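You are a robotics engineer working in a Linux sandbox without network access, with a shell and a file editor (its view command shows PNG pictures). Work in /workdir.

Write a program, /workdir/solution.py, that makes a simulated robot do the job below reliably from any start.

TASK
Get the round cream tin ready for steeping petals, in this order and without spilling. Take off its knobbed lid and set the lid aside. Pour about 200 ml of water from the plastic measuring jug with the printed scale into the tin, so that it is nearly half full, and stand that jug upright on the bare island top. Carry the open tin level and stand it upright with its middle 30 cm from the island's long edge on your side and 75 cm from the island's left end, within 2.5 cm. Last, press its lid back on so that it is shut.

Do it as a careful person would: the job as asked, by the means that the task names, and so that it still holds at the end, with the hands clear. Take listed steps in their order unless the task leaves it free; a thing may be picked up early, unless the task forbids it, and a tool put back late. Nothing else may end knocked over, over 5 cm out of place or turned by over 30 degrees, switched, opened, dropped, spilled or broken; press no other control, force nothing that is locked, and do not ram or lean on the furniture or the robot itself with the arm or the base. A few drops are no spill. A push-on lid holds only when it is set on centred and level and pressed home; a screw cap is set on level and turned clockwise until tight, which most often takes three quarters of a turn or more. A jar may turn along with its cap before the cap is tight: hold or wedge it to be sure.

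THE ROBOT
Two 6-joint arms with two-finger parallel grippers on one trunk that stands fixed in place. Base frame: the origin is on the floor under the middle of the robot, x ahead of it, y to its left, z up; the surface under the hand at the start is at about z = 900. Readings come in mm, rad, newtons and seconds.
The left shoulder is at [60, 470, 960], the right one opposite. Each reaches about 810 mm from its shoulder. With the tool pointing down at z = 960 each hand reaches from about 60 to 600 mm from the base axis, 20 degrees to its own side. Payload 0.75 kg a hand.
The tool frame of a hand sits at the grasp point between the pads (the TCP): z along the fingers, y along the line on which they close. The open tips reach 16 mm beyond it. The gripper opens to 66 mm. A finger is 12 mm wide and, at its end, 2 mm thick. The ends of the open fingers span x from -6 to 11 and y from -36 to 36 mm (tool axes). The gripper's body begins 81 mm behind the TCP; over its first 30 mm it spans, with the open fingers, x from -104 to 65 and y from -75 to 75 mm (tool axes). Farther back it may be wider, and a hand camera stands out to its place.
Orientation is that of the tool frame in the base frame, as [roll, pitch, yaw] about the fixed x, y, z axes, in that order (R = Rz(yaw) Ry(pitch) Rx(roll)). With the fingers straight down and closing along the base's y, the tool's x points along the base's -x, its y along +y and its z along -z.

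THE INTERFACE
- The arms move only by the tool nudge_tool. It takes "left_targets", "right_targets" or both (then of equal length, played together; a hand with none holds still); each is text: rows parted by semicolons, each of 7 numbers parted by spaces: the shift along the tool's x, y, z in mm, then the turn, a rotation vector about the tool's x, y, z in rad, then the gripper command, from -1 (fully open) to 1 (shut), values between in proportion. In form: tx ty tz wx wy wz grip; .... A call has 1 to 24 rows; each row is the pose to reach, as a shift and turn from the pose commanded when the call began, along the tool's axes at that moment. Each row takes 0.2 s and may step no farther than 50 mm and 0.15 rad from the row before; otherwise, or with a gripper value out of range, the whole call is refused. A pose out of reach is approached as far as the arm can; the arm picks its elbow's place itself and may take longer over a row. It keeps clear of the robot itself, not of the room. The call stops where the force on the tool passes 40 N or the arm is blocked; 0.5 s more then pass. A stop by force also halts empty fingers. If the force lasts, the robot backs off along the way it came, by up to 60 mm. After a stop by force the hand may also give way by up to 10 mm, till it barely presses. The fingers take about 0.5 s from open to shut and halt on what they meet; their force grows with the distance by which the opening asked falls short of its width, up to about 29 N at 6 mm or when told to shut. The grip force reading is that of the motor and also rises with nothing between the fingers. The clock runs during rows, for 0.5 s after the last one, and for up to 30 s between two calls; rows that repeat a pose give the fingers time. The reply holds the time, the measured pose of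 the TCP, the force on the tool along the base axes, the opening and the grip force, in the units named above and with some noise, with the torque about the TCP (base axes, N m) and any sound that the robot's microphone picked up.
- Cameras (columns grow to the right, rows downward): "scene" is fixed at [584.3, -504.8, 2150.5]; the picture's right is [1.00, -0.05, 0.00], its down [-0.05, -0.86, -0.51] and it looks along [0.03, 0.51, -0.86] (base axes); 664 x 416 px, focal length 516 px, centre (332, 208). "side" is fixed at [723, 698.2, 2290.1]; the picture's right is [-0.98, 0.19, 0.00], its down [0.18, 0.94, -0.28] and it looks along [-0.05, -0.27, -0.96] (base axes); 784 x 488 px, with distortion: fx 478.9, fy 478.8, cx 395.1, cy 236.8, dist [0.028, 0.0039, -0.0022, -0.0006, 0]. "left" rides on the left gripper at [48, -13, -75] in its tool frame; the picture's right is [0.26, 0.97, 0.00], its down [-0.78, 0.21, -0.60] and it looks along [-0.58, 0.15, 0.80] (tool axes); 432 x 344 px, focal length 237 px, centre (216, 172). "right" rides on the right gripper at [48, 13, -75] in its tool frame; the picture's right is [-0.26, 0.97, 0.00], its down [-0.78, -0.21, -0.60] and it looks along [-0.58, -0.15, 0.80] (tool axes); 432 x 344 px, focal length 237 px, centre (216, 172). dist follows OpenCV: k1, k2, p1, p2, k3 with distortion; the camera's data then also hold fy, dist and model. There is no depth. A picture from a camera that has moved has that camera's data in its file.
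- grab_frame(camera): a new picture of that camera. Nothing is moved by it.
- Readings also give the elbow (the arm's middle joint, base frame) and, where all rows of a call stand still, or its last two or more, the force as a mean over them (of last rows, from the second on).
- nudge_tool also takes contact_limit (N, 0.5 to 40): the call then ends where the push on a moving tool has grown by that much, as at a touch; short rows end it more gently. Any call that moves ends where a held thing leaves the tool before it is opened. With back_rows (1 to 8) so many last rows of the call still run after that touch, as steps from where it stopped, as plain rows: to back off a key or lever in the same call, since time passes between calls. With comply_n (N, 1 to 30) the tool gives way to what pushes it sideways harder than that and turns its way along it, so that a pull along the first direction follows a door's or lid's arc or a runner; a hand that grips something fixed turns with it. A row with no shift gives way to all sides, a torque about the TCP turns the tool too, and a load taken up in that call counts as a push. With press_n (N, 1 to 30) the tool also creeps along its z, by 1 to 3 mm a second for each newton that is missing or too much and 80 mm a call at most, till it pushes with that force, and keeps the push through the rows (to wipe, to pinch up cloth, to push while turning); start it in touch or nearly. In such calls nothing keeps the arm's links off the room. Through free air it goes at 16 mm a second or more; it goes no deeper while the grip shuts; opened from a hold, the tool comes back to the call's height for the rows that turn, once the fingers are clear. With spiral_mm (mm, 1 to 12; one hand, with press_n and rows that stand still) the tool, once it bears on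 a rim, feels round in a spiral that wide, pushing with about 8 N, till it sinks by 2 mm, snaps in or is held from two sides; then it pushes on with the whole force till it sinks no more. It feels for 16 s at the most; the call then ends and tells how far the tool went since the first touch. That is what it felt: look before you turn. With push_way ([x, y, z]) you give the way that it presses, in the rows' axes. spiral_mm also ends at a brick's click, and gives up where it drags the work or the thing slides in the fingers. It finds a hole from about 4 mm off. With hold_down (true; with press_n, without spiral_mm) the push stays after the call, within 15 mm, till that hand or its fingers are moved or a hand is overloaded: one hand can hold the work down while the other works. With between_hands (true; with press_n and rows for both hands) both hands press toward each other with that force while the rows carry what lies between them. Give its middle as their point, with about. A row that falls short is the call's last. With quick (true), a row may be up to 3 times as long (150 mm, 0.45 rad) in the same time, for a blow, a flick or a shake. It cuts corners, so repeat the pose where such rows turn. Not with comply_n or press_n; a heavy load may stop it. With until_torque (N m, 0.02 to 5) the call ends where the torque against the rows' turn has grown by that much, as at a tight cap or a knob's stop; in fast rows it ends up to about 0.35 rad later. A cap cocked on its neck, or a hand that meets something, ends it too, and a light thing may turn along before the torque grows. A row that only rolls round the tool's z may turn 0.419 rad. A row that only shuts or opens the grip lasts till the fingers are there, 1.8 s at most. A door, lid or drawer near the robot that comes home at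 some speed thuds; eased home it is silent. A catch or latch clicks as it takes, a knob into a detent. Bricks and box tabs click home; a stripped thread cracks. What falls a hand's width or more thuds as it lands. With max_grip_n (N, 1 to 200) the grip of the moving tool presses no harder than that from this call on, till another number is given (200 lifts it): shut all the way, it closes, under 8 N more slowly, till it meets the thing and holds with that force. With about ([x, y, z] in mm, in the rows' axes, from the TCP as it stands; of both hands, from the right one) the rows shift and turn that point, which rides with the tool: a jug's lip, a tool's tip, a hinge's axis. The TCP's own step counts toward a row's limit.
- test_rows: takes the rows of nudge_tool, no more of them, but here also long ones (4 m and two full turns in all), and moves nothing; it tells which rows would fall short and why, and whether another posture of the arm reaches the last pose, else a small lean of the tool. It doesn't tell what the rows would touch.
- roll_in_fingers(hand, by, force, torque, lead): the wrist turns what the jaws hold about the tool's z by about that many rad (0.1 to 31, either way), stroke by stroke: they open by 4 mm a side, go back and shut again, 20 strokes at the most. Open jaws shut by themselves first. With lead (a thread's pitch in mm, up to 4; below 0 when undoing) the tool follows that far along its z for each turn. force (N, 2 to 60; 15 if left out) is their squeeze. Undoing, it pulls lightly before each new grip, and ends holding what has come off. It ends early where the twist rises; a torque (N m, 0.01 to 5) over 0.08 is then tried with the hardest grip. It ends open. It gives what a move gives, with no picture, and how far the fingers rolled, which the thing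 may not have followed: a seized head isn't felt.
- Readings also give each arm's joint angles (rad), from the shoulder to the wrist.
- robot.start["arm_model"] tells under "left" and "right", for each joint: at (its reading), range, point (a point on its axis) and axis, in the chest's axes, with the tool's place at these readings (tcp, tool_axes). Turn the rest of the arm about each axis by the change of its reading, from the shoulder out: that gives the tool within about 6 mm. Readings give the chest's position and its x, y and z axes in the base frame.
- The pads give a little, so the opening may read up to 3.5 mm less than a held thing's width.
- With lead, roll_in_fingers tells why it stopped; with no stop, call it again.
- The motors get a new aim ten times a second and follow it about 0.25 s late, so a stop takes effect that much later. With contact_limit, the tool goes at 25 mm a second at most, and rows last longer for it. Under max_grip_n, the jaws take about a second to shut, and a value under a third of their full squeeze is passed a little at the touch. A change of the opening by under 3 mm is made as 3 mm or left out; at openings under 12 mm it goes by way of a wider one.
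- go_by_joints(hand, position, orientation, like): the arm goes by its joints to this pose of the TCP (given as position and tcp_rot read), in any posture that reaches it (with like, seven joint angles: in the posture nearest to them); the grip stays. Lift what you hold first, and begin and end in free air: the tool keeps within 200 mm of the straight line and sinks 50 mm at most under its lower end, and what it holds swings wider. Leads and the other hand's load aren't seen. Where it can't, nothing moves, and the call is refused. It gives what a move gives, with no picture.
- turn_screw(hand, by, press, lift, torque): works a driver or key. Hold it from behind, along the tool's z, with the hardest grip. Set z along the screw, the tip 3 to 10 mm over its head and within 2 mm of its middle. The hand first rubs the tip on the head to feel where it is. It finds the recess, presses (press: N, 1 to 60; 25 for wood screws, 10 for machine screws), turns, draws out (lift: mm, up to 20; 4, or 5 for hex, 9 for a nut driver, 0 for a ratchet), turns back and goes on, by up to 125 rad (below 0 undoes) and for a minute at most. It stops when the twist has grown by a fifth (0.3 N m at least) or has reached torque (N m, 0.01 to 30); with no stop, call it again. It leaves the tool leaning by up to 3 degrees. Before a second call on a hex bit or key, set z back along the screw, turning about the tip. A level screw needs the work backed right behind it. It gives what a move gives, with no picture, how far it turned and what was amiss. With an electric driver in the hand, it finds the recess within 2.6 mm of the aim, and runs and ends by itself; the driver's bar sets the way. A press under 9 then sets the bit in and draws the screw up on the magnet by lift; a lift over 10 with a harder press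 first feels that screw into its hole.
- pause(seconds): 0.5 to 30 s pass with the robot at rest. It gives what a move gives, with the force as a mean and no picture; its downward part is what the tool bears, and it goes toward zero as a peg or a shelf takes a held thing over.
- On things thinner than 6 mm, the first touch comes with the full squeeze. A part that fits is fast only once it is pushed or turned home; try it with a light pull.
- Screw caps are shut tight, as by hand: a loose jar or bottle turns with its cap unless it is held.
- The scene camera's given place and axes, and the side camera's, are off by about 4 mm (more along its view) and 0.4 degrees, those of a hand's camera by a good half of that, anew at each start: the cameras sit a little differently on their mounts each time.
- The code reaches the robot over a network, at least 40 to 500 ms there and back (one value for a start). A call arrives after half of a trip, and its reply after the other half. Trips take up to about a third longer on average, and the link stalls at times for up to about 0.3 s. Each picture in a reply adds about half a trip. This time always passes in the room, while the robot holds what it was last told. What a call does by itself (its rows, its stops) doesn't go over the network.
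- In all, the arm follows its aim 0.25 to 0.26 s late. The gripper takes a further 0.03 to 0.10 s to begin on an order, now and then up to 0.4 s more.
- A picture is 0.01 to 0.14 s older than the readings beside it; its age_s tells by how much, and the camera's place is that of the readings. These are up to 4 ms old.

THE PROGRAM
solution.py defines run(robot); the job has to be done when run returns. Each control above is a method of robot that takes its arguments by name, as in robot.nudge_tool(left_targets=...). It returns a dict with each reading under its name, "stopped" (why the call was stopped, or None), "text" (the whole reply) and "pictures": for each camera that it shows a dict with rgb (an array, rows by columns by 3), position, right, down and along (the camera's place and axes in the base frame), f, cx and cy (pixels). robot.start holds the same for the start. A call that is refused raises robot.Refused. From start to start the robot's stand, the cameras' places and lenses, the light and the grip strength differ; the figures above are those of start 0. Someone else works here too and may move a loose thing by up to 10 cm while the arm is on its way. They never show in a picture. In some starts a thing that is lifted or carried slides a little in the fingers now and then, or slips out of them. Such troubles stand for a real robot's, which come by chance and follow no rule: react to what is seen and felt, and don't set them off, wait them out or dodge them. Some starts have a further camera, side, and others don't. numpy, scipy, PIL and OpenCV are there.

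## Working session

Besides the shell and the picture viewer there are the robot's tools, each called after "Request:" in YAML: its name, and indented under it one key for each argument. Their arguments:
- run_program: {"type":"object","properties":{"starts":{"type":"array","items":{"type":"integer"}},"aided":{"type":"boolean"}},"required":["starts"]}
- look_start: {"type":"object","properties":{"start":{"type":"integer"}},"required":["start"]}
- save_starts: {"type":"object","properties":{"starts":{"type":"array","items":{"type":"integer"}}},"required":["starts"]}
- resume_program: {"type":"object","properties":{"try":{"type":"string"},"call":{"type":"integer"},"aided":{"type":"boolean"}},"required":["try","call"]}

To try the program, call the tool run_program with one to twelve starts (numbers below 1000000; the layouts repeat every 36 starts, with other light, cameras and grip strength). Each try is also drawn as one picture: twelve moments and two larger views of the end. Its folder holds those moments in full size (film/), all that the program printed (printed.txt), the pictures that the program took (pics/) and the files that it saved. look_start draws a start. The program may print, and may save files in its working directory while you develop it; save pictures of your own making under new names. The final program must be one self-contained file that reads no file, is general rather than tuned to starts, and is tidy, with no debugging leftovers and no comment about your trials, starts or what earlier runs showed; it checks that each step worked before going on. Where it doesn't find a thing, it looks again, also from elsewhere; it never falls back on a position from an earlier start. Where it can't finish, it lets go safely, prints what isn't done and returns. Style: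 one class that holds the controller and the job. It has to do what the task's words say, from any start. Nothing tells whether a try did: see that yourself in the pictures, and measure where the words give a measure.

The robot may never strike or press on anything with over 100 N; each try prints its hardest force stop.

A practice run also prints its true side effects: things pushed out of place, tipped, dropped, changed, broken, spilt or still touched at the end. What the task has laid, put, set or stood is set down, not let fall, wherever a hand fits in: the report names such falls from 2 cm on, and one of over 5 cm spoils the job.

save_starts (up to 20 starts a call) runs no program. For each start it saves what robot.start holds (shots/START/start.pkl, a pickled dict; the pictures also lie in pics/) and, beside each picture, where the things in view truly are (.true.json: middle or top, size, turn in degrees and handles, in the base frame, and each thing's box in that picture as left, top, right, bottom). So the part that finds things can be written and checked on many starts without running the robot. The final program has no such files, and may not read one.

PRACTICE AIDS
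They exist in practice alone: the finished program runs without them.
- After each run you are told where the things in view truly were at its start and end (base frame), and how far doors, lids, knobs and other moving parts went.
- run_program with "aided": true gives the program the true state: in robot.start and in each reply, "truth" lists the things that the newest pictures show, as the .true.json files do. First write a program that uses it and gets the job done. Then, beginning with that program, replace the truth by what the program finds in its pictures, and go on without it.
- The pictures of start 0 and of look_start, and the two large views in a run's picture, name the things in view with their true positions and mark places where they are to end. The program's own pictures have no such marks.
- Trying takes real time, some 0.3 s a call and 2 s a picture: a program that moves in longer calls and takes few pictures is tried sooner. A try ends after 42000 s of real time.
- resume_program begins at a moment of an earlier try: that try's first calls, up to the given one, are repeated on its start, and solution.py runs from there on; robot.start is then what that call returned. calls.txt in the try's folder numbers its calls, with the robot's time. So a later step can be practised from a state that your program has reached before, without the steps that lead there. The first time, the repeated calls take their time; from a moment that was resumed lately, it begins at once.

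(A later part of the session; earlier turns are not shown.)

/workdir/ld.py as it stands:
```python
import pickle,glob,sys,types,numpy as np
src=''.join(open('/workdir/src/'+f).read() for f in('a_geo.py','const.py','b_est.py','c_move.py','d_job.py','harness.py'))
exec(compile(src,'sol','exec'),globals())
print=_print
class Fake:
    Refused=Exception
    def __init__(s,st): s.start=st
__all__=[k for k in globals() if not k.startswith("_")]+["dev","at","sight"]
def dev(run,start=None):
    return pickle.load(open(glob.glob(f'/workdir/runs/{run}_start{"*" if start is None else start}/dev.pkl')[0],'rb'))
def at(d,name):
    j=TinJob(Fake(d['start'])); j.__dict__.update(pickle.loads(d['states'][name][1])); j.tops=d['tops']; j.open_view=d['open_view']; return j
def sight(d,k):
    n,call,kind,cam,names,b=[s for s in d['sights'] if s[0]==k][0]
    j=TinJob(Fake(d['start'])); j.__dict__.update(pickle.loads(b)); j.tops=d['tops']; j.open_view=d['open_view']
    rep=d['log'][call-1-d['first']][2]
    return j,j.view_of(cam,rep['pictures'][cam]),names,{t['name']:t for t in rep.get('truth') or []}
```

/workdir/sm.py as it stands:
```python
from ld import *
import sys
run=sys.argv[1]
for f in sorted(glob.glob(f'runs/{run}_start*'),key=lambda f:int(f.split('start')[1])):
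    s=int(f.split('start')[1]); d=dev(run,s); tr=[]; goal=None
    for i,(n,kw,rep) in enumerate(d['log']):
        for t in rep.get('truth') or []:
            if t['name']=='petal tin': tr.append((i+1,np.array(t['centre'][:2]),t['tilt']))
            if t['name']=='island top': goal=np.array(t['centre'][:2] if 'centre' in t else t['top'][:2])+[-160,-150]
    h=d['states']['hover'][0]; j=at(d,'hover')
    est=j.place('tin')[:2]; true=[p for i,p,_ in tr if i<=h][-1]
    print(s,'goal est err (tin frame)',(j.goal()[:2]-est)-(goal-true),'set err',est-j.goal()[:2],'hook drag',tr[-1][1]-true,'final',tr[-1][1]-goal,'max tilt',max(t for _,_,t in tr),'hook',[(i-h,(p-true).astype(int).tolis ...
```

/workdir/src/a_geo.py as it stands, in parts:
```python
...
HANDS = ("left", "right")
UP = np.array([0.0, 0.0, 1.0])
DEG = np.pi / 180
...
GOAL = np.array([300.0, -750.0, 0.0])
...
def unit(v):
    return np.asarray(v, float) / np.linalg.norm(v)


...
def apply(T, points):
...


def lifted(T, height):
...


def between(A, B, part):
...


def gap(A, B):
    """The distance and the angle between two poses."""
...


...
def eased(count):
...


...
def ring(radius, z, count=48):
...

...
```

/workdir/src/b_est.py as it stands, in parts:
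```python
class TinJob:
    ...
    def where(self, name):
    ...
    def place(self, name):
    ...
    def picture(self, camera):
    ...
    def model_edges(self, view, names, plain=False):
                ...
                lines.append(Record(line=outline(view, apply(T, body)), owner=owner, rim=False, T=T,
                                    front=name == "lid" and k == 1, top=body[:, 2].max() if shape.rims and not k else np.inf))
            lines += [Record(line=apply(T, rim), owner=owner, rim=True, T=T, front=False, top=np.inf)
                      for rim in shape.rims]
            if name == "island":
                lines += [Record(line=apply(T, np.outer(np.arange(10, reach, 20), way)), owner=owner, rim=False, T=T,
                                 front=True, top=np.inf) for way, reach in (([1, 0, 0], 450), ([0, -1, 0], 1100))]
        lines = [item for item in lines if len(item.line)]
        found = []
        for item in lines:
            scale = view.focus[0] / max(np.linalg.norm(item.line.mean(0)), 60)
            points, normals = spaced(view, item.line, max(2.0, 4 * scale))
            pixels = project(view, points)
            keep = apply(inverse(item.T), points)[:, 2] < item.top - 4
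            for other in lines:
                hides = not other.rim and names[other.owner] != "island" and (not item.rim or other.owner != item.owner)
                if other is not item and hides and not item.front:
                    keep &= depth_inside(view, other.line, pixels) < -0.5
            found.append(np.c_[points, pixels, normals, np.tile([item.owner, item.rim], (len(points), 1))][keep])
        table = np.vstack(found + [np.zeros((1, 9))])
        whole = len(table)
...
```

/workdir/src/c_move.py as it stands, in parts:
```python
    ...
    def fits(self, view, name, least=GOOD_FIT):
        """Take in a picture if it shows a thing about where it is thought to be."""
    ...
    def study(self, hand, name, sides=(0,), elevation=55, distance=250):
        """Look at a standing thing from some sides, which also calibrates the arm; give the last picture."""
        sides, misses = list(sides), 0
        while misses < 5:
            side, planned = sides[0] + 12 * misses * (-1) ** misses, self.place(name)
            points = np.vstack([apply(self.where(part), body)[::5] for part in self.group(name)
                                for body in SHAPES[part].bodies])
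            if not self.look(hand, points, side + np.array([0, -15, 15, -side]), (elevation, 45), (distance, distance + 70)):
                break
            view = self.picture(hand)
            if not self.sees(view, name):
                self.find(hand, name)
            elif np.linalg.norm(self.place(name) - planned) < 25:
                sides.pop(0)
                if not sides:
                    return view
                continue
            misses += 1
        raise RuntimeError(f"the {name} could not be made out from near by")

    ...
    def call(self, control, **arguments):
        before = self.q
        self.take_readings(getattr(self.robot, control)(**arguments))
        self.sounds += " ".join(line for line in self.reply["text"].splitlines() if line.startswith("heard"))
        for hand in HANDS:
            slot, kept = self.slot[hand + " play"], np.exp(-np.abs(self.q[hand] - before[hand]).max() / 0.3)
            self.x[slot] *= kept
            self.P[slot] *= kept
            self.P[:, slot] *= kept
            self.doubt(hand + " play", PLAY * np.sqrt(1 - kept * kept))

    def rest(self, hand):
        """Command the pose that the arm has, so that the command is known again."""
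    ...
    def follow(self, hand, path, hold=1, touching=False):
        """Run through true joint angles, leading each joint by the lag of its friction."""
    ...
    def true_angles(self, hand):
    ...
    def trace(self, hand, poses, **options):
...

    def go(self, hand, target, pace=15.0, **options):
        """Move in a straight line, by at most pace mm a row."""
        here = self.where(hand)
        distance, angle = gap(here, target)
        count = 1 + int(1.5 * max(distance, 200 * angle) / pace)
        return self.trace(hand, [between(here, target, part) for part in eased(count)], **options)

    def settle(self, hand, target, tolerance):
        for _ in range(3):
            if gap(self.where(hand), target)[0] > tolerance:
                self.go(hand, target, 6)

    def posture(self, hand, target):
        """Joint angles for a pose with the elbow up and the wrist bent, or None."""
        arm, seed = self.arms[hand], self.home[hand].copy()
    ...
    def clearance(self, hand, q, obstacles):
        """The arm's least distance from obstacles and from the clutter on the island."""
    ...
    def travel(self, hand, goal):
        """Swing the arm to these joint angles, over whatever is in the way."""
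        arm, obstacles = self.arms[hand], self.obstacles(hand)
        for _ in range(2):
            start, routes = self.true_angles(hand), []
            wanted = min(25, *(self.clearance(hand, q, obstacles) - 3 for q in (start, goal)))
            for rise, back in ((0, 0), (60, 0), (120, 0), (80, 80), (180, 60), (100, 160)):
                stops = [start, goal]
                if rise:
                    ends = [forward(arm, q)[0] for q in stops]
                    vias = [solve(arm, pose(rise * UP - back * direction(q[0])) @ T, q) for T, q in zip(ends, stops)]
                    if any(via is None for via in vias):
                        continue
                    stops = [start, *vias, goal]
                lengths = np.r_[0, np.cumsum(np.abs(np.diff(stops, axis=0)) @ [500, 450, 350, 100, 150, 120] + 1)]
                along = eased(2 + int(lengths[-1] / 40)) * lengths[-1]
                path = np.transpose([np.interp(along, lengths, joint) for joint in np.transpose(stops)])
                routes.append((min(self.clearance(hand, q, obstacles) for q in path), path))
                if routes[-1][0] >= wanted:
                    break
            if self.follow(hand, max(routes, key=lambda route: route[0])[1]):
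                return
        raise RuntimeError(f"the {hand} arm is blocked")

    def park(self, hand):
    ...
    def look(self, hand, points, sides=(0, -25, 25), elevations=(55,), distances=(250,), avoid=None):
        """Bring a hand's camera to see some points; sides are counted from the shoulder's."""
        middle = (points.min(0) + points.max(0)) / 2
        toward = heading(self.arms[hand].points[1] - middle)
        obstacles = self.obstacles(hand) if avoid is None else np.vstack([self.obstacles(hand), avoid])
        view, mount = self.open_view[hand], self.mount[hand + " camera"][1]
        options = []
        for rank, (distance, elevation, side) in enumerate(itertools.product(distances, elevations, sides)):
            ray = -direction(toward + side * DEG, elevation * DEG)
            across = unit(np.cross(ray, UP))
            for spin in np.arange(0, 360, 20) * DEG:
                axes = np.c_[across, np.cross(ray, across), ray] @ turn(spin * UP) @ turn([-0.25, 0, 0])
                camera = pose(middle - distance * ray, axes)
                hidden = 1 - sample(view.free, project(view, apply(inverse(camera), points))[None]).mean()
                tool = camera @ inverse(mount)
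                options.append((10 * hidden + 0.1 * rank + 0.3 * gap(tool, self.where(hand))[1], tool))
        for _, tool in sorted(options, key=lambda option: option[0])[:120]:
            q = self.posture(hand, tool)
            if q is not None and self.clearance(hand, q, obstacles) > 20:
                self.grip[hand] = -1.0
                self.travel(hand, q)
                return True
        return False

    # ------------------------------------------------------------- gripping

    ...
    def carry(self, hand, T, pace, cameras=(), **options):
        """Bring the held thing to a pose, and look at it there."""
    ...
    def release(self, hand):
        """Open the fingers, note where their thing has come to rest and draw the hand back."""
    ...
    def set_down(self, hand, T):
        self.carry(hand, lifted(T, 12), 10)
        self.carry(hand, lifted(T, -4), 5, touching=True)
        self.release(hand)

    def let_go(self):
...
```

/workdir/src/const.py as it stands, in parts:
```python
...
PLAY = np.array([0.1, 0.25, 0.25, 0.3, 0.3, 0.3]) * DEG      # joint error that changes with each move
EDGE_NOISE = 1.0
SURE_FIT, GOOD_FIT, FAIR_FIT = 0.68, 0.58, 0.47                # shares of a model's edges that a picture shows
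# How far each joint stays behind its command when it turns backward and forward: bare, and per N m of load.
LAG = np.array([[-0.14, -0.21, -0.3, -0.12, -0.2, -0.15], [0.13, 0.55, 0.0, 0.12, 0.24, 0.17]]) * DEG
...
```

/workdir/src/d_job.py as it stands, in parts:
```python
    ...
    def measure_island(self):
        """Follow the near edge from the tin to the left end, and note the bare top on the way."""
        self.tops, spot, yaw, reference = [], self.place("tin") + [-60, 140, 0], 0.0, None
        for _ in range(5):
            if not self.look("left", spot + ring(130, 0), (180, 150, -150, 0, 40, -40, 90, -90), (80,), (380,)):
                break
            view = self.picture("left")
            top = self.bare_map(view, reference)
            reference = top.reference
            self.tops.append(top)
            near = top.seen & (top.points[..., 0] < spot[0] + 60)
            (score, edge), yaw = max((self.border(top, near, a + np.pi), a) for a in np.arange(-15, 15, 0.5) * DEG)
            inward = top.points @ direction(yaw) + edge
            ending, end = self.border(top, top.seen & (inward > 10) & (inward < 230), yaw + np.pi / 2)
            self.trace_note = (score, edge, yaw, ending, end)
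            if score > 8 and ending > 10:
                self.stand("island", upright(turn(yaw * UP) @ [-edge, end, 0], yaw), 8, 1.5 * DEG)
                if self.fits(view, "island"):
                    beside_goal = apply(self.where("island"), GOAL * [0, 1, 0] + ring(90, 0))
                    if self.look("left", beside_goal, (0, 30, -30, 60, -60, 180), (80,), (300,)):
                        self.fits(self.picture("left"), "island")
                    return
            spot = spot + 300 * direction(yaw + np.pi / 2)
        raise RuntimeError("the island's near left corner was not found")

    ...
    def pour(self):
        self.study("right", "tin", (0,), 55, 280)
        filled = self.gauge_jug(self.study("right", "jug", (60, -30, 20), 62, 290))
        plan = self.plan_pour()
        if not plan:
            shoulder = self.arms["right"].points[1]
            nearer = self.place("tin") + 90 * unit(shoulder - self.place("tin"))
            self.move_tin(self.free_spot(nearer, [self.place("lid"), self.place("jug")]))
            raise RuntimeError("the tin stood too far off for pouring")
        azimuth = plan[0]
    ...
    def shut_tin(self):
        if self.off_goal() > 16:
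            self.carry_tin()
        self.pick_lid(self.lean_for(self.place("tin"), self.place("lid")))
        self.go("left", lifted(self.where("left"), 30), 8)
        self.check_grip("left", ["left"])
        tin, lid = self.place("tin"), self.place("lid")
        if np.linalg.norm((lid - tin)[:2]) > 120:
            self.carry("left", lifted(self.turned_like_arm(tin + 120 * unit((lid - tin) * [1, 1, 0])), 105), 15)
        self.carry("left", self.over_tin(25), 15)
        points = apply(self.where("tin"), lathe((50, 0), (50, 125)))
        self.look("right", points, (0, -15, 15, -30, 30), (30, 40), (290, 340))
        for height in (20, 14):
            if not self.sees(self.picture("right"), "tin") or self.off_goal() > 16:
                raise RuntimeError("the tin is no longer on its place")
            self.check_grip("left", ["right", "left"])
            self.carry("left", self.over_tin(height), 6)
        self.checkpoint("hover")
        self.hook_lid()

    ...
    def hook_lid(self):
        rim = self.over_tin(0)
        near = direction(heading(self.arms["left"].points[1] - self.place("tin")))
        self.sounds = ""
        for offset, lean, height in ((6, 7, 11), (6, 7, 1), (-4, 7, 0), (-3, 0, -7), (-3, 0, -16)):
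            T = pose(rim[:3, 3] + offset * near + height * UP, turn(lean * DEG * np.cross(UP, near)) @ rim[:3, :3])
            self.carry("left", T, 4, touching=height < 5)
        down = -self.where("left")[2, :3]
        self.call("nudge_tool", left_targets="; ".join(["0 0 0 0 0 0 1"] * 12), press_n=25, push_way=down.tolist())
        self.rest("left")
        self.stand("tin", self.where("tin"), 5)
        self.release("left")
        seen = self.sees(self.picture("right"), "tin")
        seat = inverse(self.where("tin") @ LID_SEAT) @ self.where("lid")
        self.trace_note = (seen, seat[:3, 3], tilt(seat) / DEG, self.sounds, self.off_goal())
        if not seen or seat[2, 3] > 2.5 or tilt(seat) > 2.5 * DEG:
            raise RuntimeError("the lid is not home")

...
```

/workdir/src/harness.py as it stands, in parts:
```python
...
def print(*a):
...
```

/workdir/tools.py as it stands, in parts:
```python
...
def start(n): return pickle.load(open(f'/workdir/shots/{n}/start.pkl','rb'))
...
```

```bash
cd /workdir && cat runs/016_start5/log.txt | cut -c1-220 | head -220
```

```text
== survey call 0 t=0.0
  #1 c3 search side ok q=0.98 shown=0.99 tin [411.  -25.4 940. ] tilt 0.0 ERR [1.  4.6 0. ] tilt 0
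  #2 c4 search side ok q=0.86 shown=0.99 jug [ 411.6 -262.2  972.5] tilt 0.0 yaw 90 ERR [1.6 2.8 0.5] tilt 0
c5 left [ 365.8   61.8 1083.5] err [-0.3 -0.5 -1. ] 0.2deg F [-2.   1.2  3.6] w 66.1
  #3 c6 fit left ok q=0.97 shown=0.99 tin [413.9 -28.  940. ] tilt 0.0 ERR [3.9 2.  0. ] tilt 0
c7 left [ 323.1   -7.1 1089.7] err [-0.1 -0.9  0.5] 0.3deg F [ -9.6  21.9 -12.3] w 66.1
  #4 c8 fit left ok q=0.98 shown=0.99 tin [414.8 -28.7 940. ] tilt 0.0 ERR [4.8 1.3 0. ] tilt 0
c9 left [ 445.9   78.2 1075.4] err [-0.6 -0.5  1.4] 0.1deg F [-21.2   9.9  -7. ] w 66.1
  #5 c10 fit left ok q=0.98 shown=0.99 tin [414.4 -27.7 940. ] tilt 0.0 ERR [4.4 2.3 0. ] tilt 0
c11 left [ 337.2  159.4 1186.7] err [ 1.3 -0.6 -1.6] 0.2deg F [ 16.6 -12.   11.5] w 66.1
c13 left [ 396.6  418.  1189.2] err [-1.9  0.3 -0.1] 0.4deg F [16.1 -1.  12.7] w 66.1
  #6 c14 fit left ok q=0.95 shown=0.40 
c16 left [ 230.5  140.6 1107.9] err [-0.3 -0.8  1.5] 0.4deg F [ 7.2 -9.8  5.9] w 66.1
  #7 c17 fit left ok q=0.87 shown=0.29 
  ISLAND (np.float64(30.436577224600406), np.float64(-248.0), np.float64(-0.008726646259971648), np.float64(17.50704000407099), np.float64(844.0))
  corner [252.3 844.  900. ] -0.2325762275312705 goal [549.3  92.8 900. ]
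== take_off_lid call 16 t=33.7
c19 left [ 385.7   11.5 1073.3] err [ 1.7 -0.4 -0.4] 0.1deg F [-10.5  13.8  -7.8] w 66.1
  #8 c20 fit left ok q=0.95 shown=0.55 tin [412.2 -28.6 940. ] tilt 0.0 ERR [2.2 1.4 0. ] tilt 0
c21 left [ 398.8   -9.1 1036.6] err [ 0.1  0.3 -0.4] 0.3deg F [-9.9 14.2 -3. ] w 50.0
  #9 c22 fit left ok q=0.94 shown=0.49 tin [412.2 -28.7 940. ] tilt 0.0 ERR [2.2 1.3 0. ] tilt 0
c23 left [ 410.2  -26.  1010.8] err [-0.2  0.1  2.3] 0.3deg F [-9.8 12.8 -1.2] w 50.0
  !! call 24 nudge_tool None ['heard: pop']
c24 fingers left 0 -> 19.9
c25 left [ 408.5  -27.5 1053.6] err [-1.6  0.1 -3. ] 0.6deg F [-12.3  16.6  -8.7] w 19.9
  #10 c26 fit left ok q=0.94 shown=0.41 lid [ 411.1  -29.4 1030.8] tilt 0.6 ERR [ 2.1  0.6 -0.2] tilt 1
c27 left [ 360.2   83.  1051.5] err [-0.4 -0.4 -1.3] 0.3deg F [ 10.2 -13.    2.7] w 19.9
c28 left [324.5 162.  974.2] err [ 1.5 -1.5  1.2] 0.4deg F [10.3 -9.6  0.5] w 19.6
  #11 c29 fit left ok q=0.95 shown=0.42 lid [326.7 159.5 951.4] tilt 0.4 ERR [1.7 0.5 0.4] tilt 0
c30 left [323.4 163.1 955.4] err [ 0.6 -0.3  0.5] 0.2deg F [-0.2 -1.1  6.3] w 19.6
c31 left [324.8 162.6 943.6] err [ 1.9 -0.8  4.6] 0.9deg F [ 0.7  1.8 13.2] w 19.6
c32 fingers left 50 -> 49.7
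c33 left [ 315.4  195.7 1068.4] err [ 0.6  2.  -1.6] 0.5deg F [ 1.2 -1.4 -8.8] w 49.7
c34 left [ 274.9  218.4 1063.8] err [-0.2 -0.7 -0.3] 0.2deg F [-4.2  7.6 -6.1] w 65.8
  #12 c35 fit left ok q=0.97 shown=0.99 lid [321.  157.6 921. ] tilt 0.0 ERR [ 4.   2.6 -1. ] tilt 0
== pour call 34 t=70.4
c37 right [ 357.3 -116.9 1102. ] err [-0.7  1.4  0.3] 0.1deg F [14.5 12.   8.1] w 66.1
  #13 c38 fit right ok q=0.95 shown=0.99 tin [410.5 -31.2 940. ] tilt 0.0 ERR [ 0.5 -1.2  0. ] tilt 0
c39 right [ 405.8 -362.1 1150.5] err [-0.3 -0.  -0.5] 0.1deg F [-17.    1.8 -11.9] w 66.1
  #14 c40 fit right ok q=0.86 shown=0.90 jug [ 411.8 -265.3  972.5] tilt 0.0 yaw 90 ERR [ 1.8 -0.3  0.5] tilt 0
c41 right [ 331.1 -267.  1156.8] err [ 0.2 -1.2 -0.1] 0.3deg F [12.6 10.9 11.2] w 66.1
  #15 c42 fit right ok q=0.80 shown=0.98 jug [ 410.5 -265.1  972.5] tilt 0.0 yaw 90 ERR [ 0.5 -0.1  0.5] tilt 0
c43 right [ 358.1 -333.4 1158.9] err [-0.6 -0.   1.5] 0.5deg F [12.3  7.2 11.7] w 66.1
  #16 c44 fit right ok q=0.80 shown=0.99 jug [ 410.6 -265.1  972.5] tilt 0.0 yaw 90 ERR [ 0.6 -0.1  0.5] tilt 0
  JUG 329 ml level 43.75 step 0.043
  PLAN (np.float64(89.02992155498619), array([  37.8,  -19.1,   75.5, -104.3,   36.4,    9.3]), array([ 70.2,  23.8, 144.2, -80.9,  91.2, 122.4]))
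c46 left [ 394.7   88.1 1165.5] err [-0.   0.8  1.9] 0.4deg F [-19.6  10.7 -13.9] w 65.8
  #17 c47 fit left ok q=0.96 shown=0.99 tin [409.9 -29.5 940. ] tilt 0.0 ERR [-0.1  0.5  0. ] tilt 0
  TIN 0 ml level 12.25 step 0.005 tipped 0.0 spout [   0.7 -150.6  144. ]
c49 right [ 333.8 -344.6 1020.7] err [0.3 1.  1.4] 0.5deg F [ 4.4 11.5 -0.3] w 66.1
  #18 c50 fit right ok q=0.69 shown=0.29 jug [ 410.5 -265.3  972.5] tilt 0.0 yaw 90 ERR [ 0.5 -0.3  0.5] tilt 0
c51 right [ 377.  -346.  1004.8] err [ 1.3 -0.1  0.8] 0.5deg F [-10.   -4.3   0.3] w 26.9
  #19 c52 fit right ok q=0.70 shown=0.13 jug [ 410.4 -265.3  972.5] tilt 0.0 yaw 90 ERR [ 0.4 -0.3  0.5] tilt 0
c53 right [ 408.5 -346.9  991.4] err [-0.1 -1.  -0.6] 0.3deg F [-11.2  -4.    1. ] w 26.9
c54 fingers right 0 -> 8.4
== jug gripped call 54 t=114.0
c55 right [ 409.1 -346.6 1038.3] err [-0.  -0.1  1.7] 0.4deg F [  0.7   2.6 -15. ] w 8.8
  #20 c56 fit side ok q=0.84 shown=0.80 jug [ 417.5 -265.8 1017.5] tilt 5.1 yaw 87 ERR [3.5 2.2 7.5] tilt 6
  #21 c57 fit scene ok q=0.90 shown=0.64 jug [ 416.1 -267.  1014.4] tilt 5.4 yaw 87 ERR [2.1 1.  4.4] tilt 6
  #22 c58 fit left ok q=0.95 shown=0.99 tin [409.4 -30.  940. ] tilt 0.0 ERR [-0.6 -0.   0. ] tilt 0
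  TIN 0 ml level 22.75 step 0.004 tipped 4.9 spout [   8.4 -146.2  178.4]
c59 right [ 403.5 -283.2 1017.3] err [ 0.6 -0.7  0.5] 0.3deg F [-8.2 -9.1 -3.8] w 8.8
c60 right [ 403.6 -227.3 1090.7] err [-0.3  0.5 -0.2] 0.6deg F [ -4.8 -13.4  -7.3] w 8.8
  #23 c61 fit left ok q=0.95 shown=0.99 tin [409.4 -29.9 940. ] tilt 0.0 ERR [-0.6  0.1  0. ] tilt 0
  TIN 0 ml level 64.75 step 0.003 tipped 40.6 spout [ -1.8 -34.2 123.6]
  #24 c62 fit left ok q=0.61 shown=0.63 jug [ 404.3 -178.3 1024.1] tilt 41.2 yaw 90 ERR [0.3 1.7 2.1] tilt 41
  #25 c63 fit side ok q=0.82 shown=0.88 jug [ 404.6 -180.6 1023. ] tilt 41.3 yaw 89 ERR [ 0.6 -0.6  1. ] tilt 41
  #26 c64 fit scene ok q=0.91 shown=0.66 jug [ 404.6 -180.6 1022.9] tilt 41.4 yaw 89 ERR [ 0.6 -0.6  0.9] tilt 41
c65 right [ 406.5 -189.6 1107.5] err [-0.3  0.7 -1. ] 0.6deg F [ -4.8 -14.5  -7.6] w 8.8
  #27 c66 fit left ok q=0.94 shown=0.99 tin [410.1 -30.4 940. ] tilt 0.0 ERR [ 0.1 -0.4  0. ] tilt 0
  #28 c66 fit left ok q=0.86 shown=0.61 jug [ 406.8 -157.6 1031. ] tilt 54.1 yaw 90 ERR [0.8 0.4 1. ] tilt 54
  TIN 0 ml level 11.25 step 0.003 tipped 54.1 spout [ -2.6 -19.4 104. ]
c67 right [ 404.6 -221.1 1091.5] err [-1.5 -1.4 -2.4] 0.5deg F [ 5.6 13.7 -5.6] w 8.8
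c68 right [ 404.6 -281.1 1018.2] err [-0.5  0.5 -1.4] 0.6deg F [-0.3  2.4  3.1] w 8.8
c69 right [ 409.4 -347.4 1021.1] err [-0.4 -0.9 -0.5] 0.4deg F [11.6 11.  -4.3] w 8.8
  #29 c70 fit side ok q=0.88 shown=0.79 jug [ 411.  -264.8 1002.2] tilt 0.6 yaw 91 ERR [-0.   0.2  0.2] tilt 1
  #30 c71 fit scene ok q=0.94 shown=0.72 jug [ 411.4 -264.3 1003.3] tilt 0.7 yaw 90 ERR [0.4 0.7 1.3] tilt 1
c72 right [ 408.6 -347.  1003.6] err [ 0.1  0.2 -1. ] 0.4deg F [ 1.7 -0.5  3.9] w 8.8
c73 right [ 408.8 -347.5  993.1] err [ 0.3 -0.3  4.5] 1.1deg F [ 1.1 -1.7  8.2] w 8.8
c74 fingers right 27 -> 26.6
c75 right [ 357.5 -351.8 1068.5] err [-0.2 -0.4 -1.5] 0.3deg F [ 3.1 -1.3 -8.3] w 26.6
c77 right [ 359.3 -332.9 1158. ] err [-0.8 -0.3  0.7] 0.2deg F [-8.5 -2.4 -7.9] w 65.8
  #31 c78 fit right ok q=0.80 shown=0.97 jug [ 409.5 -266.5  972.5] tilt 0.0 yaw 90 ERR [ 0.5 -0.5  0.5] tilt 0
  JUG 321 ml level 43.25 step 0.041
c79 right [ 320.5 -319.8 1179.5] err [ 0.8  0.3 -0.4] 0.4deg F [11.3  5.5 11.3] w 65.8
  #32 c80 fit left ok q=0.96 shown=0.99 tin [410.2 -30.1 940. ] tilt 0.0 ERR [ 0.2 -0.1  0. ] tilt 0
  TIN 0 ml level 11.25 step 0.006 tipped -0.0 spout [  -1.3 -151.3  144. ]
== carry_tin call 79 t=155.5
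c81 left [ 416.7   36.8 1031.6] err [ 0.5  0.2 -0.6] 0.5deg F [ 13.3 -14.5   2.6] w 65.8
  #33 c82 fit left ok q=0.97 shown=0.55 tin [410.1 -30.3 940. ] tilt 0.0 ERR [ 0.1 -0.3  0. ] tilt 0
c83 left [432.8  15.1 998.1] err [-0.4 -0.6  2. ] 0.5deg F [-8.9 10.2  0. ] w 32.5
  #34 c84 fit left ok q=0.96 shown=0.39 tin [410.1 -30.3 940. ] tilt 0.0 ERR [ 0.1 -0.3  0. ] tilt 0
c85 left [445.7  -0.7 968.1] err [-0.7 -0.3  0.2] 0.1deg F [-11.8  12.7  -1.2] w 32.5
c86 fingers left 0 -> 5.9
c87 left [ 447.2   -0.8 1004.7] err [0.5 0.5 3.9] 0.4deg F [  4.9  -4.9 -10.3] w 5.6
  #35 c88 fit left ok q=0.85 shown=0.16 tin [412.5 -31.4 975.7] tilt 3.0 ERR [ 0.5 -1.4 -4.3] tilt 4
c89 left [511.8  60.1 995.3] err [-0.9  0.5 -0.8] 0.4deg F [-1.1  0.2  2.9] w 5.2
  #36 c90 fit left ok q=0.82 shown=0.16 tin [479.5  30.3 963.8] tilt 1.0 ERR [ 0.5 -1.7 -4.2] tilt 3
c91 left [576.5 124.9 998.7] err [-0.2 -0.6  2.3] 0.1deg F [-14.1   8.2  -3.6] w 5.2
  #37 c92 fit left ok q=0.88 shown=0.16 tin [548.8  90.7 966.3] tilt 0.5 ERR [ 1.8 -2.3 -3.7] tilt 3
c93 left [577.6 126.  983. ] err [ 0.9  0.8 -0.9] 0.3deg F [ 1.3 -2.7  4.6] w 5.2
c94 left [577.8 126.4 970.3] err [1.1 1.2 2.4] 0.3deg F [ 5.6 -1.8  9.2] w 5.2
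c95 fingers left 33 -> 33.2
c96 left [ 550.4  147.3 1069. ] err [-0.1  0.1 -1. ] 0.2deg F [-0.5 -0.3 -7.5] w 33.2
c97 left [ 487.2  140.6 1080.9] err [ 0.7 -0.1 -1.5] 0.1deg F [-19.6  15.6 -12. ] w 66.1
  #38 c98 fit left ok q=0.85 shown=0.99 tin [549.4  92.4 940. ] tilt 0.0 ERR [-0.6 -1.6  0. ] tilt 0
== shut_tin call 97 t=188.7
c100 left [ 299.9  202.  1003.9] err [-1.3 -1.8 -1.8] 0.3deg F [10.7 -8.   1.9] w 66.1
  #39 c101 fit left ok q=0.98 shown=0.70 lid [317.4 155.9 921. ] tilt 0.0 ERR [ 0.4  0.9 -1. ] tilt 0
c102 left [308.  179.8 967.1] err [-1.4  1.1 -2.4] 0.7deg F [-2.   3.8  3.9] w 50.0
c103 left [308.5 178.2 968. ] err [-0.8 -0.5 -1.6] 0.4deg F [ 6.2 -4.7 -3.1] w 50.0
  #40 c104 fit left ok q=0.97 shown=0.67 lid [317.3 155.8 921. ] tilt 0.0 ERR [ 0.3  0.8 -1. ] tilt 0
c105 left [316.4 157.9 943.6] err [ 0.1 -1.   2.2] 0.4deg F [-4.7  6.6  1.6] w 50.0
c106 fingers left 0 -> 19.9
c107 left [317.4 157.9 971.7] err [ 0.1  0.9 -2.1] 0.5deg F [  1.7  -2.3 -10.6] w 19.9
  #41 c108 fit left ok q=0.97 shown=0.44 lid [320.2 155.  949.8] tilt 0.4 ERR [-0.8  0.  -0.2] tilt 0
c109 left [ 431.9  127.7 1048.4] err [ 0.  -0.   0.5] 0.2deg F [-12.2   7.8  -6.3] w 19.9
c110 left [ 545.7   95.  1047.6] err [-0.6 -0.1 -0.2] 0.3deg F [-16.1  13.9  -8. ] w 19.9
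c111 right [ 442.8  -35.8 1078.1] err [-1.1  1.4  1.7] 0.2deg F [-11.4 -12.6  -4.7] w 65.8
  #42 c112 fit right ok q=0.74 shown=0.99 tin [549.3  93.1 940. ] tilt 0.0 ERR [-0.7 -0.9  0. ] tilt 0
  #43 c113 fit right ok q=0.92 shown=0.75 lid [ 547.5   91.3 1025.1] tilt 1.2 ERR [-1.5 -1.7  0.1] tilt 0
  #44 c114 fit left ok q=0.92 shown=0.44 lid [ 548.4   92.1 1024.4] tilt 1.0 ERR [-0.6 -0.9 -0.6] tilt 0
c115 left [ 547.8   96.6 1041.5] err [ 0.8  0.9 -1.3] 0.1deg F [ 2.5 -2.2  5.6] w 19.9
  #45 c116 fit right ok q=0.75 shown=0.99 tin [549.4  92.8 940. ] tilt 0.0 ERR [-0.6 -1.2  0. ] tilt 0
  #46 c117 fit right ok q=0.89 shown=0.74 lid [ 549.8   93.3 1019.2] tilt 0.6 ERR [-1.2 -1.7  0.2] tilt 1
  #47 c118 fit left ok q=0.94 shown=0.42 lid [ 550.2   93.7 1018.1] tilt 0.4 ERR [-0.8 -1.3 -0.9] tilt 1
c119 left [ 548.8   96.7 1036.9] err [ 1.7  1.1 -0. ] 0.3deg F [ 2.  -2.4  5.6] w 19.9
== hover call 119 t=221.4
c120 left [ 538.4  101.9 1033.1] err [ 0.1 -0.5 -0.1] 0.4deg F [ 18.2 -13.1   2.1] w 19.9
c121 left [ 538.   102.2 1026.2] err [-0.3 -0.2  3.1] 0.4deg F [ 16.5 -10.2   1.7] w 19.9
c122 left [ 546.    95.3 1022.5] err [-0.2 -1.   0.3] 0.0deg F [-12.8  10.3  -3.2] w 19.9
c123 left [ 549.    93.1 1015.4] err [-0.5 -0.6 -0.4] 0.1deg F [-17.3  12.9  -7.3] w 19.9
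  !! call 124 nudge_tool None ['heard: snap']
c124 left [ 550.4   92.  1010.1] err [ 0.9 -1.7  3.2] 0.7deg F [ 5.8 -3.5 10.3] w 19.9
c127 fingers left 50 -> 49.3
c128 left [ 523.6  111.6 1070.4] err [1.  2.1 0.4] 0.3deg F [ 2.  -1.5 -8.1] w 49.7
  #48 c129 fit right ok q=0.92 shown=0.99 tin [559.6  92.3 940. ] tilt 0.0 ERR [-2.4 -1.7  0. ] tilt 0
  SEAT (True, array([-0.2, -0.1,  0.1]), np.float64(0.5742459643887412), 'heard: snap', np.float64(12.805427190110814))
c130 left [ 319.6  321.4 1180.2] err [-0.1  1.5  0.3] 0.2deg F [ 9.4 -6.3  5.3] w 49.7
c131 right [ 321.4 -319.3 1179.8] err [ 1.7  0.8 -0.1] 0.4deg F [9.9 7.1 9.5] w 65.8
done
offsets [ 0.9 -0.4  0.8 -2.2 -0.6 -0.1] [ 0.3 -0.4  0.4 -1.   0.1  0.4] real 411
BRIEF jug329 0 0 0 0 jug321 0
```

```bash
cd /workdir && for s in 4 5 6 7 8 9 10 11; do echo == $s; grep -A1 -E "heard" runs/016_start$s/log.txt | grep -v "^--" | cut -c1-130; done; tail -22 runs/016_start6/log.txt | cut -c1-200; python3 - <<'E'
from tools import *
print([n for n in range(40) if 'side' not in start(n)['pictures']])
E
```

```text
== 4
  !! call 30 nudge_tool None ['heard: pop']
c30 left [ 404.4   74.4 1057. ] err [0.6 0.7 1.2] 0.2deg F [ -2.1   2.5 -11.2] w 19.8
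  !! call 132 nudge_tool None ['heard: snap']
c132 left [ 542.1  201.  1009.3] err [ 0.4 -0.3  2.2] 0.2deg F [ 4.9 -1.8 11.3] w 19.8
  SEAT (True, array([-0.1, -0.1,  0.1]), np.float64(0.5623491203336318), 'heard: snap', np.float64(8.427243141669988))
c138 left [ 317.7  318.7 1181. ] err [-2.1 -1.4  1. ] 0.3deg F [ 9.9 -6.9  9. ] w 49.9
== 5
  !! call 24 nudge_tool None ['heard: pop']
c24 fingers left 0 -> 19.9
  !! call 124 nudge_tool None ['heard: snap']
c124 left [ 550.4   92.  1010.1] err [ 0.9 -1.7  3.2] 0.7deg F [ 5.8 -3.5 10.3] w 19.9
  SEAT (True, array([-0.2, -0.1,  0.1]), np.float64(0.5742459643887412), 'heard: snap', np.float64(12.805427190110814))
c130 left [ 319.6  321.4 1180.2] err [-0.1  1.5  0.3] 0.2deg F [ 9.4 -6.3  5.3] w 49.7
== 6
  !! call 30 nudge_tool None ['heard: pop']
c30 left [ 407.8   73.9 1055.4] err [-1.4 -0.7  0.5] 0.4deg F [ 0.8 -1.6 -8.2] w 19.8
  !! call 134 nudge_tool None ['heard: snap']
c134 left [ 549.   195.  1010.4] err [ 1.7 -0.8  2.1] 0.7deg F [ 3.7 -1.   9.7] w 19.8
  SEAT (True, array([-0.1, -0. ,  0.2]), np.float64(0.8057899416417926), 'heard: snap', np.float64(12.458427590881973))
c140 left [ 318.2  318.5 1181.2] err [-1.6 -1.5  1.3] 0.5deg F [ 8.3 -4.8  6.3] w 49.8
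== 7
  !! call 29 nudge_tool None ['heard: pop']
c29 left [ 400.2   75.7 1053.1] err [-0.2  0.  -1.3] 0.4deg F [ 0.  -1.  -9.6] w 19.9
  !! call 133 nudge_tool None ['heard: snap']
c135 fingers left 50 -> 49.4
  SEAT (True, array([ 0.1,  0.1, -0.2]), np.float64(1.0204224906189177), 'heard: snap', np.float64(9.56770164751667))
c138 left [ 319.2  319.  1181.4] err [-0.7 -1.   1.4] 0.4deg F [11.6 -7.8 10.4] w 49.7
== 8
  !! call 26 nudge_tool None ['heard: pop']
c26 left [ 411.8  -19.3 1056. ] err [-0.7  1.6  1.7] 0.6deg F [-2.1  4.6 -9.9] w 19.8
  !! call 124 nudge_tool None ['heard: snap']
c124 left [ 558.2  108.4 1007.9] err [ 1.  -0.   0.8] 0.5deg F [ 7.1 -6.1 11.6] w 19.8
  SEAT (True, array([-0.5, -0.3,  0.6]), np.float64(0.7383532964227618), 'heard: snap', np.float64(9.042051764047956))
c130 left [ 319.2  320.4 1179.4] err [-0.8  0.3 -0.6] 0.4deg F [ 6.4 -4.7  3.6] w 49.8
== 9
  !! call 29 nudge_tool None ['heard: pop']
c29 left [ 400.    73.4 1053.9] err [-1.  -0.3 -2.6] 0.3deg F [-0.8 -0.5 -9.4] w 19.7
  !! call 131 nudge_tool None ['heard: snap']
c131 left [ 543.2  200.1 1011.2] err [1.2 0.2 2.6] 0.6deg F [ 1.9  0.1 10. ] w 19.7
  SEAT (True, array([-0.3, -0.2,  0.4]), np.float64(1.0133083645614331), 'heard: snap', np.float64(12.576697279546945))
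c137 left [ 318.6  318.9 1180. ] err [-1.  -1.2 -0. ] 0.3deg F [11.9 -5.8 10.3] w 49.7
== 10
  !! call 28 nudge_tool None ['heard: pop']
c28 left [ 410.8   71.  1055.6] err [-0.1 -1.1  1. ] 0.3deg F [ -2.8   2.7 -11.6] w 19.7
  !! call 134 nudge_tool None ['heard: snap']
c136 fingers left 50 -> 49.6
  SEAT (True, array([-0. , -0.1, -0.2]), np.float64(0.8237515907924069), 'heard: snap', np.float64(8.8715040695162))
c139 left [ 318.8  320.  1179.8] err [-1.1  0.1 -0. ] 0.3deg F [11.2 -7.5 10.2] w 50.0
== 11
  !! call 24 nudge_tool None ['heard: pop']
c24 fingers left 0 -> 19.8
  !! call 123 nudge_tool None ['heard: snap']
c125 fingers left 50 -> 49.8
  SEAT (True, array([-0.2, -0.3,  0.5]), np.float64(0.8545928758074661), 'heard: snap', np.float64(8.486755329146904))
c128 left [ 319.5  320.6 1181.4] err [-0.1  0.6  1.5] 0.4deg F [ 9.6 -7.2  8.6] w 49.8
  SEAT (True, array([-0.1, -0. ,  0.2]), np.float64(0.8057899416417926), 'heard: snap', np.float64(12.458427590881973))
c140 left [ 318.2  318.5 1181.2] err [-1.6 -1.5  1.3] 0.5deg F [ 8.3 -4.8  6.3] w 49.8
  !! call 141 nudge_tool stopped in row 3 (right hand): the force on the tool passed its limit at 40 N (the readings are from after the stop); the commanded pose is now the measured one []
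c142 right [ 449.6   59.4 1066.9] err [ 129.8  379.5 -113. ] 35.9deg F [4.3 5.6 8. ] w 66.0
  !! call 143 nudge_tool stopped in row 4 (right hand): the force on the tool passed its limit at 40 N (the readings are from after the stop); the commanded pose is now the measured one []
c144 right [ 449.6   57.3 1061.1] err [ 129.8  377.3 -118.8] 35.1deg F [0.2 0.4 4.9] w 66.0
Traceback (most recent call last):
  File "solution.py", line 1345, in run
    else: j.work()
          ~~~~~~^^
  File "solution.py", line 1260, in work
    self.park(hand)
    ~~~~~~~~~^^^^^^
  File "solution.py", line 802, in park
    self.travel(hand, self.posture(hand, pose(shoulder + 300 * direction(azimuth) + 220 * UP, pointing(azimuth, 0.2))))
    ~~~~~~~~~~~^^^^^^^^^^^^^^^^^^^^^^^^^^^^^^^^^^^^^^^^^^^^^^^^^^^^^^^^^^^^^^^^^^^^^^^^^^^^^^^^^^^^^^^^^^^^^^^^^^^^^^^^
  File "solution.py", line 797, in travel
    raise RuntimeError(f"the {hand} arm is blocked")
RuntimeError: the right arm is blocked

offsets [ 0.6 -0.1  0.3 -1.3  1.  -0.9] [-0.  -0.1  0.1  0.2  1.4 -1.8] real 471
BRIEF jug321 0 0 0 0 jug313 0
[]
```

```bash
cd /workdir && python3 sm.py 016 2>&1 | cut -c1-300; python3 - <<'E'
from ld import *
for s in (4,5,6,7,8,9,10,11):
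    d=dev('016',s)
    print(s,[(h[0],int(min(p[:,2])/DEG)) for h,p,*_ in d['moves'] if min(p[:,2])<50*DEG])
    F=[(round(np.linalg.norm(rep[h+'_force'])),i+1,h[0]) for i,(n,kw,rep) in enumerate(d['log']) if 'left_force' in rep for h in HANDS]
    print('   ',sorted(F)[::-1][:6])
E
```

```text
4 goal est err (tin frame) [-0.7  0.7] set err [-0.3  0.3] hook drag [ 9. -3.] final [ 8. -2.] max tilt 1 hook [(1, [0, 0]), (2, [0, 0]), (3, [3, 0]), (4, [3, 0]), (5, [3, -1]), (6, [8, -4])]
5 goal est err (tin frame) [-1.9 -8.9] set err [1.9 2.9] hook drag [12.  0.] final [12. -6.] max tilt 4 hook [(1, [0, 0]), (2, [0, 0]), (3, [2, -3]), (4, [2, -3]), (5, [3, -3]), (6, [6, -6])]
6 goal est err (tin frame) [-1.4 -3. ] set err [ 2.4 -1. ] hook drag [10. -5.] final [11. -9.] max tilt 1 hook [(1, [0, 0]), (2, [0, 0]), (3, [4, -1]), (4, [4, -1]), (5, [5, -2]), (6, [9, -5])]
7 goal est err (tin frame) [-1.8 -2.1] set err [-1.2 -1.9] hook drag [10. -5.] final [ 7. -9.] max tilt 1 hook [(1, [0, 0]), (2, [0, 0]), (3, [3, -2]), (4, [4, -2]), (5, [4, -2]), (6, [9, -6])]
8 goal est err (tin frame) [ 2.4 -2.2] set err [0.6 1.2] hook drag [ 9. -5.] final [12. -6.] max tilt 2 hook [(1, [0, 0]), (2, [0, 0]), (3, [3, -1]), (4, [3, -1]), (5, [4, -2]), (6, [8, -5])]
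9 goal est err (tin frame) [-1.5 -3.9] set err [ 3.5 -0.1] hook drag [10. -3.] final [12. -7.] max tilt 1 hook [(1, [0, 0]), (2, [0, 0]), (3, [4, 0]), (4, [4, 0]), (5, [5, 0]), (6, [9, -3])]
10 goal est err (tin frame) [-0.7 -1.8] set err [ 1.7 -0.2] hook drag [ 8. -3.] final [ 9. -5.] max tilt 2 hook [(1, [0, 0]), (2, [0, 0]), (3, [3, -1]), (4, [3, -1]), (5, [3, 0]), (6, [7, -3])]
11 goal est err (tin frame) [ -0.7 -11.3] set err [-1.3 -0.7] hook drag [ 6. -6.] final [  4. -18.] max tilt 1 hook [(1, [0, 0]), (2, [0, 0]), (3, [1, -1]), (4, [1, -2]), (5, [1, -2]), (6, [6, -6])]
4 [('l', 42), ('l', 42), ('r', 23), ('r', 23), ('l', 36), ('l', 36), ('r', 36), ('r', 35)]
    [(34, 133, 'l'), (33, 53, 'l'), (29, 118, 'r'), (29, 56, 'l'), (28, 119, 'r'), (28, 42, 'r')]
5 [('l', 49), ('l', 44), ('l', 38), ('l', 38), ('l', 45), ('l', 42), ('l', 41), ('l', 38), ('l', 38)]
    [(30, 125, 'l'), (28, 97, 'l'), (27, 7, 'l'), (26, 46, 'l'), (25, 45, 'l'), (24, 9, 'l')]
6 [('l', 41), ('l', 41), ('r', 14), ('l', 34), ('l', 35), ('r', 26), ('r', 27), ('r', 28)]
    [(35, 42, 'r'), (34, 120, 'r'), (33, 135, 'l'), (33, 43, 'r'), (29, 41, 'r'), (25, 143, 'r')]
7 [('l', 44), ('l', 44), ('r', 24), ('r', 23), ('l', 13), ('l', 19), ('r', 40), ('r', 40)]
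    [(33, 133, 'l'), (31, 119, 'r'), (31, 118, 'r'), (31, 41, 'r'), (29, 43, 'r'), (28, 123, 'r')]
8 [('l', 33), ('l', 41), ('l', 42), ('l', 47), ('r', 34), ('l', 44), ('l', 44)]
    [(32, 125, 'l'), (31, 9, 'l'), (29, 10, 'l'), (27, 115, 'l'), (26, 119, 'l'), (24, 123, 'l')]
9 [('l', 43), ('l', 43), ('r', 24), ('r', 24), ('l', 36), ('l', 34), ('r', 37), ('r', 36)]
    [(35, 132, 'l'), (34, 52, 'l'), (30, 41, 'r'), (29, 117, 'r'), (27, 43, 'r'), (25, 87, 'l')]
10 [('l', 49), ('l', 49), ('r', 21), ('r', 19), ('l', 27), ('l', 28), ('r', 21), ('r', 21)]
    [(34, 134, 'l'), (30, 40, 'r'), (27, 41, 'r'), (26, 43, 'r'), (25, 118, 'l'), (25, 105, 'l')]
11 [('l', 32), ('l', 47), ('l', 41), ('l', 41), ('l', 47), ('l', 41), ('l', 41)]
    [(32, 123, 'l'), (31, 96, 'l'), (28, 113, 'l'), (28, 7, 'l'), (27, 108, 'l'), (27, 9, 'l')]
```

```bash
cd /workdir && python3 - <<'E'
from ld import *
rows=[]
for run,ss in (('016',(4,5,6,7,8,9,10,11)),('015',(1,3))):
  for s in ss:
    d=dev(run,s)
    for i,(n,kw,rep) in enumerate(d['log']):
        if n=='nudge_tool' and 'press_n' not in kw:
            h='left' if 'left_targets' in kw else 'right'
            q=np.array(rep[h+'_joint angles'])
            rows.append((q[3]/DEG,np.linalg.norm(rep[h+'_force']),q[5]/DEG,s))
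r=np.array(rows)
for a in range(10,150,10):
    m=(r[:,0]>=a)&(r[:,0]<a+10)
    if m.any(): print(a,m.sum(),np.percentile(r[m,1],[50,90,100]))
E
grep -n "left \[" runs/016_start7/log.txt | sed -n 1,3p; grep -E "PLAN" runs/016_start*/log.txt | cut -c1-200
```

```text
10 1 [3.5 3.5 3.5]
20 10 [23.2 30.8 32.6]
30 12 [28.5 33.5 33.8]
40 44 [25.6 31.2 35.3]
50 40 [23.9 30.  33.5]
60 119 [19.6 24.8 28. ]
70 170 [15.6 21.8 26.1]
80 121 [15.8 20.7 23.1]
90 56 [16.9 20.  23.1]
100 26 [15.1 17.5 20. ]
110 32 [ 9.2 16.  18.7]
120 82 [12.1 15.3 18.2]
130 107 [ 9.1 15.8 20.1]
140 25 [ 9.  16.2 17. ]
4:c5 left [ 360.4  152.6 1086. ] err [-0.3 -0.7  1.2] 0.1deg F [ 0.3 -0.8  7. ] w 66.0
6:c7 left [ 321.9   83.6 1090.8] err [1.1 0.5 0.9] 0.3deg F [-3.8  8.4 -2.6] w 66.0
8:c9 left [ 427.9  178.8 1078.1] err [ 0.8 -0.7  1.1] 0.3deg F [-20.3   7.3  -7.1] w 66.0
runs/016_start10/log.txt:  PLAN (np.float64(101.9496677710864), array([  49.6,   -5.3,   53.4, -102.1,   35.9,    0.3]), array([ 71.7,  37. , 130.7, -83. ,  79.8, 119.9]))
runs/016_start11/log.txt:  PLAN (np.float64(89.24724872357551), array([  38.9,  -19.3,   75. , -103.5,   37.2,    9.1]), array([ 70.3,  24.1, 144.4, -80.9,  91.1, 122.1]))
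runs/016_start4/log.txt:  PLAN (np.float64(102.59993567664424), array([  50.1,   -6. ,   55.3, -102.5,   35.9,    1.2]), array([ 72.4,  35.9, 131.5, -83.2,  79.9, 120.1]))
runs/016_start5/log.txt:  PLAN (np.float64(89.02992155498619), array([  37.8,  -19.1,   75.5, -104.3,   36.4,    9.3]), array([ 70.2,  23.8, 144.2, -80.9,  91.2, 122.4]))
runs/016_start6/log.txt:  PLAN (np.float64(102.36791915046238), array([  50. ,   -5.7,   55.3, -102.5,   35.9,    1.2]), array([ 72.2,  35.9, 131.1, -83.2,  79.9, 120. ]))
runs/016_start7/log.txt:  PLAN (np.float64(102.84458927951857), array([  50.3,   -6.4,   56.5, -102.8,   35.9,    1.7]), array([ 72.8,  35.2, 132. , -83.3,  80. , 120.4]))
runs/016_start8/log.txt:  PLAN (np.float64(89.28447852359723), array([  37.3,  -17.3,   73.4, -106.3,   35.1,    8.5]), array([ 70.2,  25.2, 142.7, -80.9,  90.9, 123.5]))
runs/016_start9/log.txt:  PLAN (np.float64(102.6860071247694), array([  50.3,   -5.9,   54.9, -102.4,   35.9,    1. ]), array([ 72.5,  36.1, 131.3, -83.2,  79.9, 120. ]))
```

```bash
cd /workdir && cp -r src src_016 && python3 - <<'E'
import re
def sub(f,a,b,n=1):
    s=open(f).read(); assert s.count(a)>=1,(f,a); open(f,'w').write(s.replace(a,b,n))
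C='src/c_move.py'; D='src/d_job.py'
sub(C,'''        here = self.where(hand)
        distance, angle = gap(here, target)
        count = 1 + int(1.5 * max(distance, 200 * angle) / pace)
        return self.trace(hand, [between(here, target, part) for part in eased(count)], **options)
''','''        for _ in range(4):
            here = self.where(hand)
            distance, angle = gap(here, target)
            count = 1 + int(1.5 * max(distance, 200 * angle) / pace)
            if self.trace(hand, [between(here, target, part) for part in eased(count)], touching=touching) or touching:
                return
        raise RuntimeError(f"the {hand} hand is blocked")
''')
sub(C,'def go(self, hand, target, pace=15.0, **options):','def go(self, hand, target, pace=15.0, touching=False):')
sub(C,'''        for _ in range(2):
            start, routes''','''        for _ in range(3):
            start, routes''')
sub(C,'''                return
        raise RuntimeError(f"the {hand} arm is blocked")
''','''                return
            self.fold(hand)
        raise RuntimeError(f"the {hand} arm is blocked")

    def fold(self, hand):
        """Bend a stretched arm joint by joint, as the friction of both at once reads as a great force."""
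        if self.q[hand][2] < BENT_ELBOW:
            for change in np.array([[0, -14, 0, 0, 0, 0], [0, 0, 20, 0, 0, 0]]) * DEG:
                self.follow(hand, self.true_angles(hand) + np.outer(eased(8), change))
                self.rest(hand)
''')
sub(C,'''            if q is not None and self.clearance(hand, q, obstacles) > 20:
                self.grip[hand] = -1.0
                self.travel(hand, q)
                return True
        return False
''','''            if q is not None and self.clearance(hand, q, obstacles) > 20:
                found.append((cost + 4 * max(BENT_ELBOW - q[2], 0), q))
        if found:
            self.grip[hand] = -1.0
            self.travel(hand, min(found, key=lambda option: option[0])[1])
        return bool(found)
''')
sub(C,'''        for _, tool in sorted(options, key=lambda option: option[0])[:120]:
            q = self.posture''','''        found = []
        for cost, tool in sorted(options, key=lambda option: option[0])[:120]:
            if any(cost > least for least, _ in found):
                break
            q = self.posture''')
sub('src/const.py','EDGE_NOISE = 1.0\n','EDGE_NOISE = 1.0\nBENT_ELBOW = 58 * DEG\n')
sub(C,'''        self.carry(hand, lifted(T, -4), 5, touching=True)
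        self.release(hand)
''','''        for _ in range(3):
            self.carry(hand, lifted(T, -4), 5, touching=True)
            if not self.reply["stopped"] and self.place(self.held[hand])[2] < T[2, 3] + 8:
                break
        self.release(hand)
''')
sub(D,'''                    beside_goal = apply(self.where("island"), GOAL * [0, 1, 0] + ring(90, 0))
                    if self.look("left", beside_goal, (0, 30, -30, 60, -60, 180), (80,), (300,)):
                        self.fits(self.picture("left"), "island")
                    return
''','''                    for part in ([50, -30, 0], GOAL * [0, 1, 0]):
                        points = apply(self.where("island"), part + ring(90, 0))
                        if self.look("left", points, (0, 30, -30, 60, -60, 180), (80, 70), (300,)):
                            self.fits(self.picture("left"), "island")
                    return
''')
sub(D,'''        down = -self.where("left")[2, :3]
        self.call("nudge_tool", left_targets="; ".join(["0 0 0 0 0 0 1"] * 12), press_n=25, push_way=down.tolist())
        self.rest("left")
''','''        if "snap" not in self.sounds:
            way = unit(0.4 * near - UP) @ self.where("left")[:3, :3]
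            self.call("nudge_tool", left_targets="; ".join(["0 0 0 0 0 0 1"] * 12), press_n=25, push_way=way.tolist())
            self.rest("left")
''')
sub(D,'''        for hand in HANDS:
            self.park(hand)
        print("not done''','''        for hand in HANDS:
            try:
                self.park(hand)
            except (RuntimeError, self.robot.Refused) as trouble:
                print(f"trouble: {trouble}")
        print("not done''')
sub(D,'''self.study("right", "tin", (0,), 55, 280)''','''self.study("right", "tin", (0,), 45, 300)''')
sub(C,'''(elevation, 45), (distance, distance + 70)):''','''(elevation, 38), (distance, distance + 70)):''')
sub(D,'''(30, 40), (290, 340))''','''(30, 22), (300, 360, 420))''')
E
cat > src/r6.py <<'E'
def _f(j):
    j.aim['right']=j.q['right']; j.rest('right'); j.rest('left'); j.held={'left':None,'right':None}; j.park('right')
RESUME=('016_start6','hover',_f)
E
./mk.sh r6.py; sed -n 138,142p runs/016_start6/calls.txt | cut -c1-200
```

```text
138 295.2 s nudge_tool
139 295.4 s grab_frame
140 298.9 s nudge_tool
141 300.2 s nudge_tool
142 301.2 s go_by_joints
```

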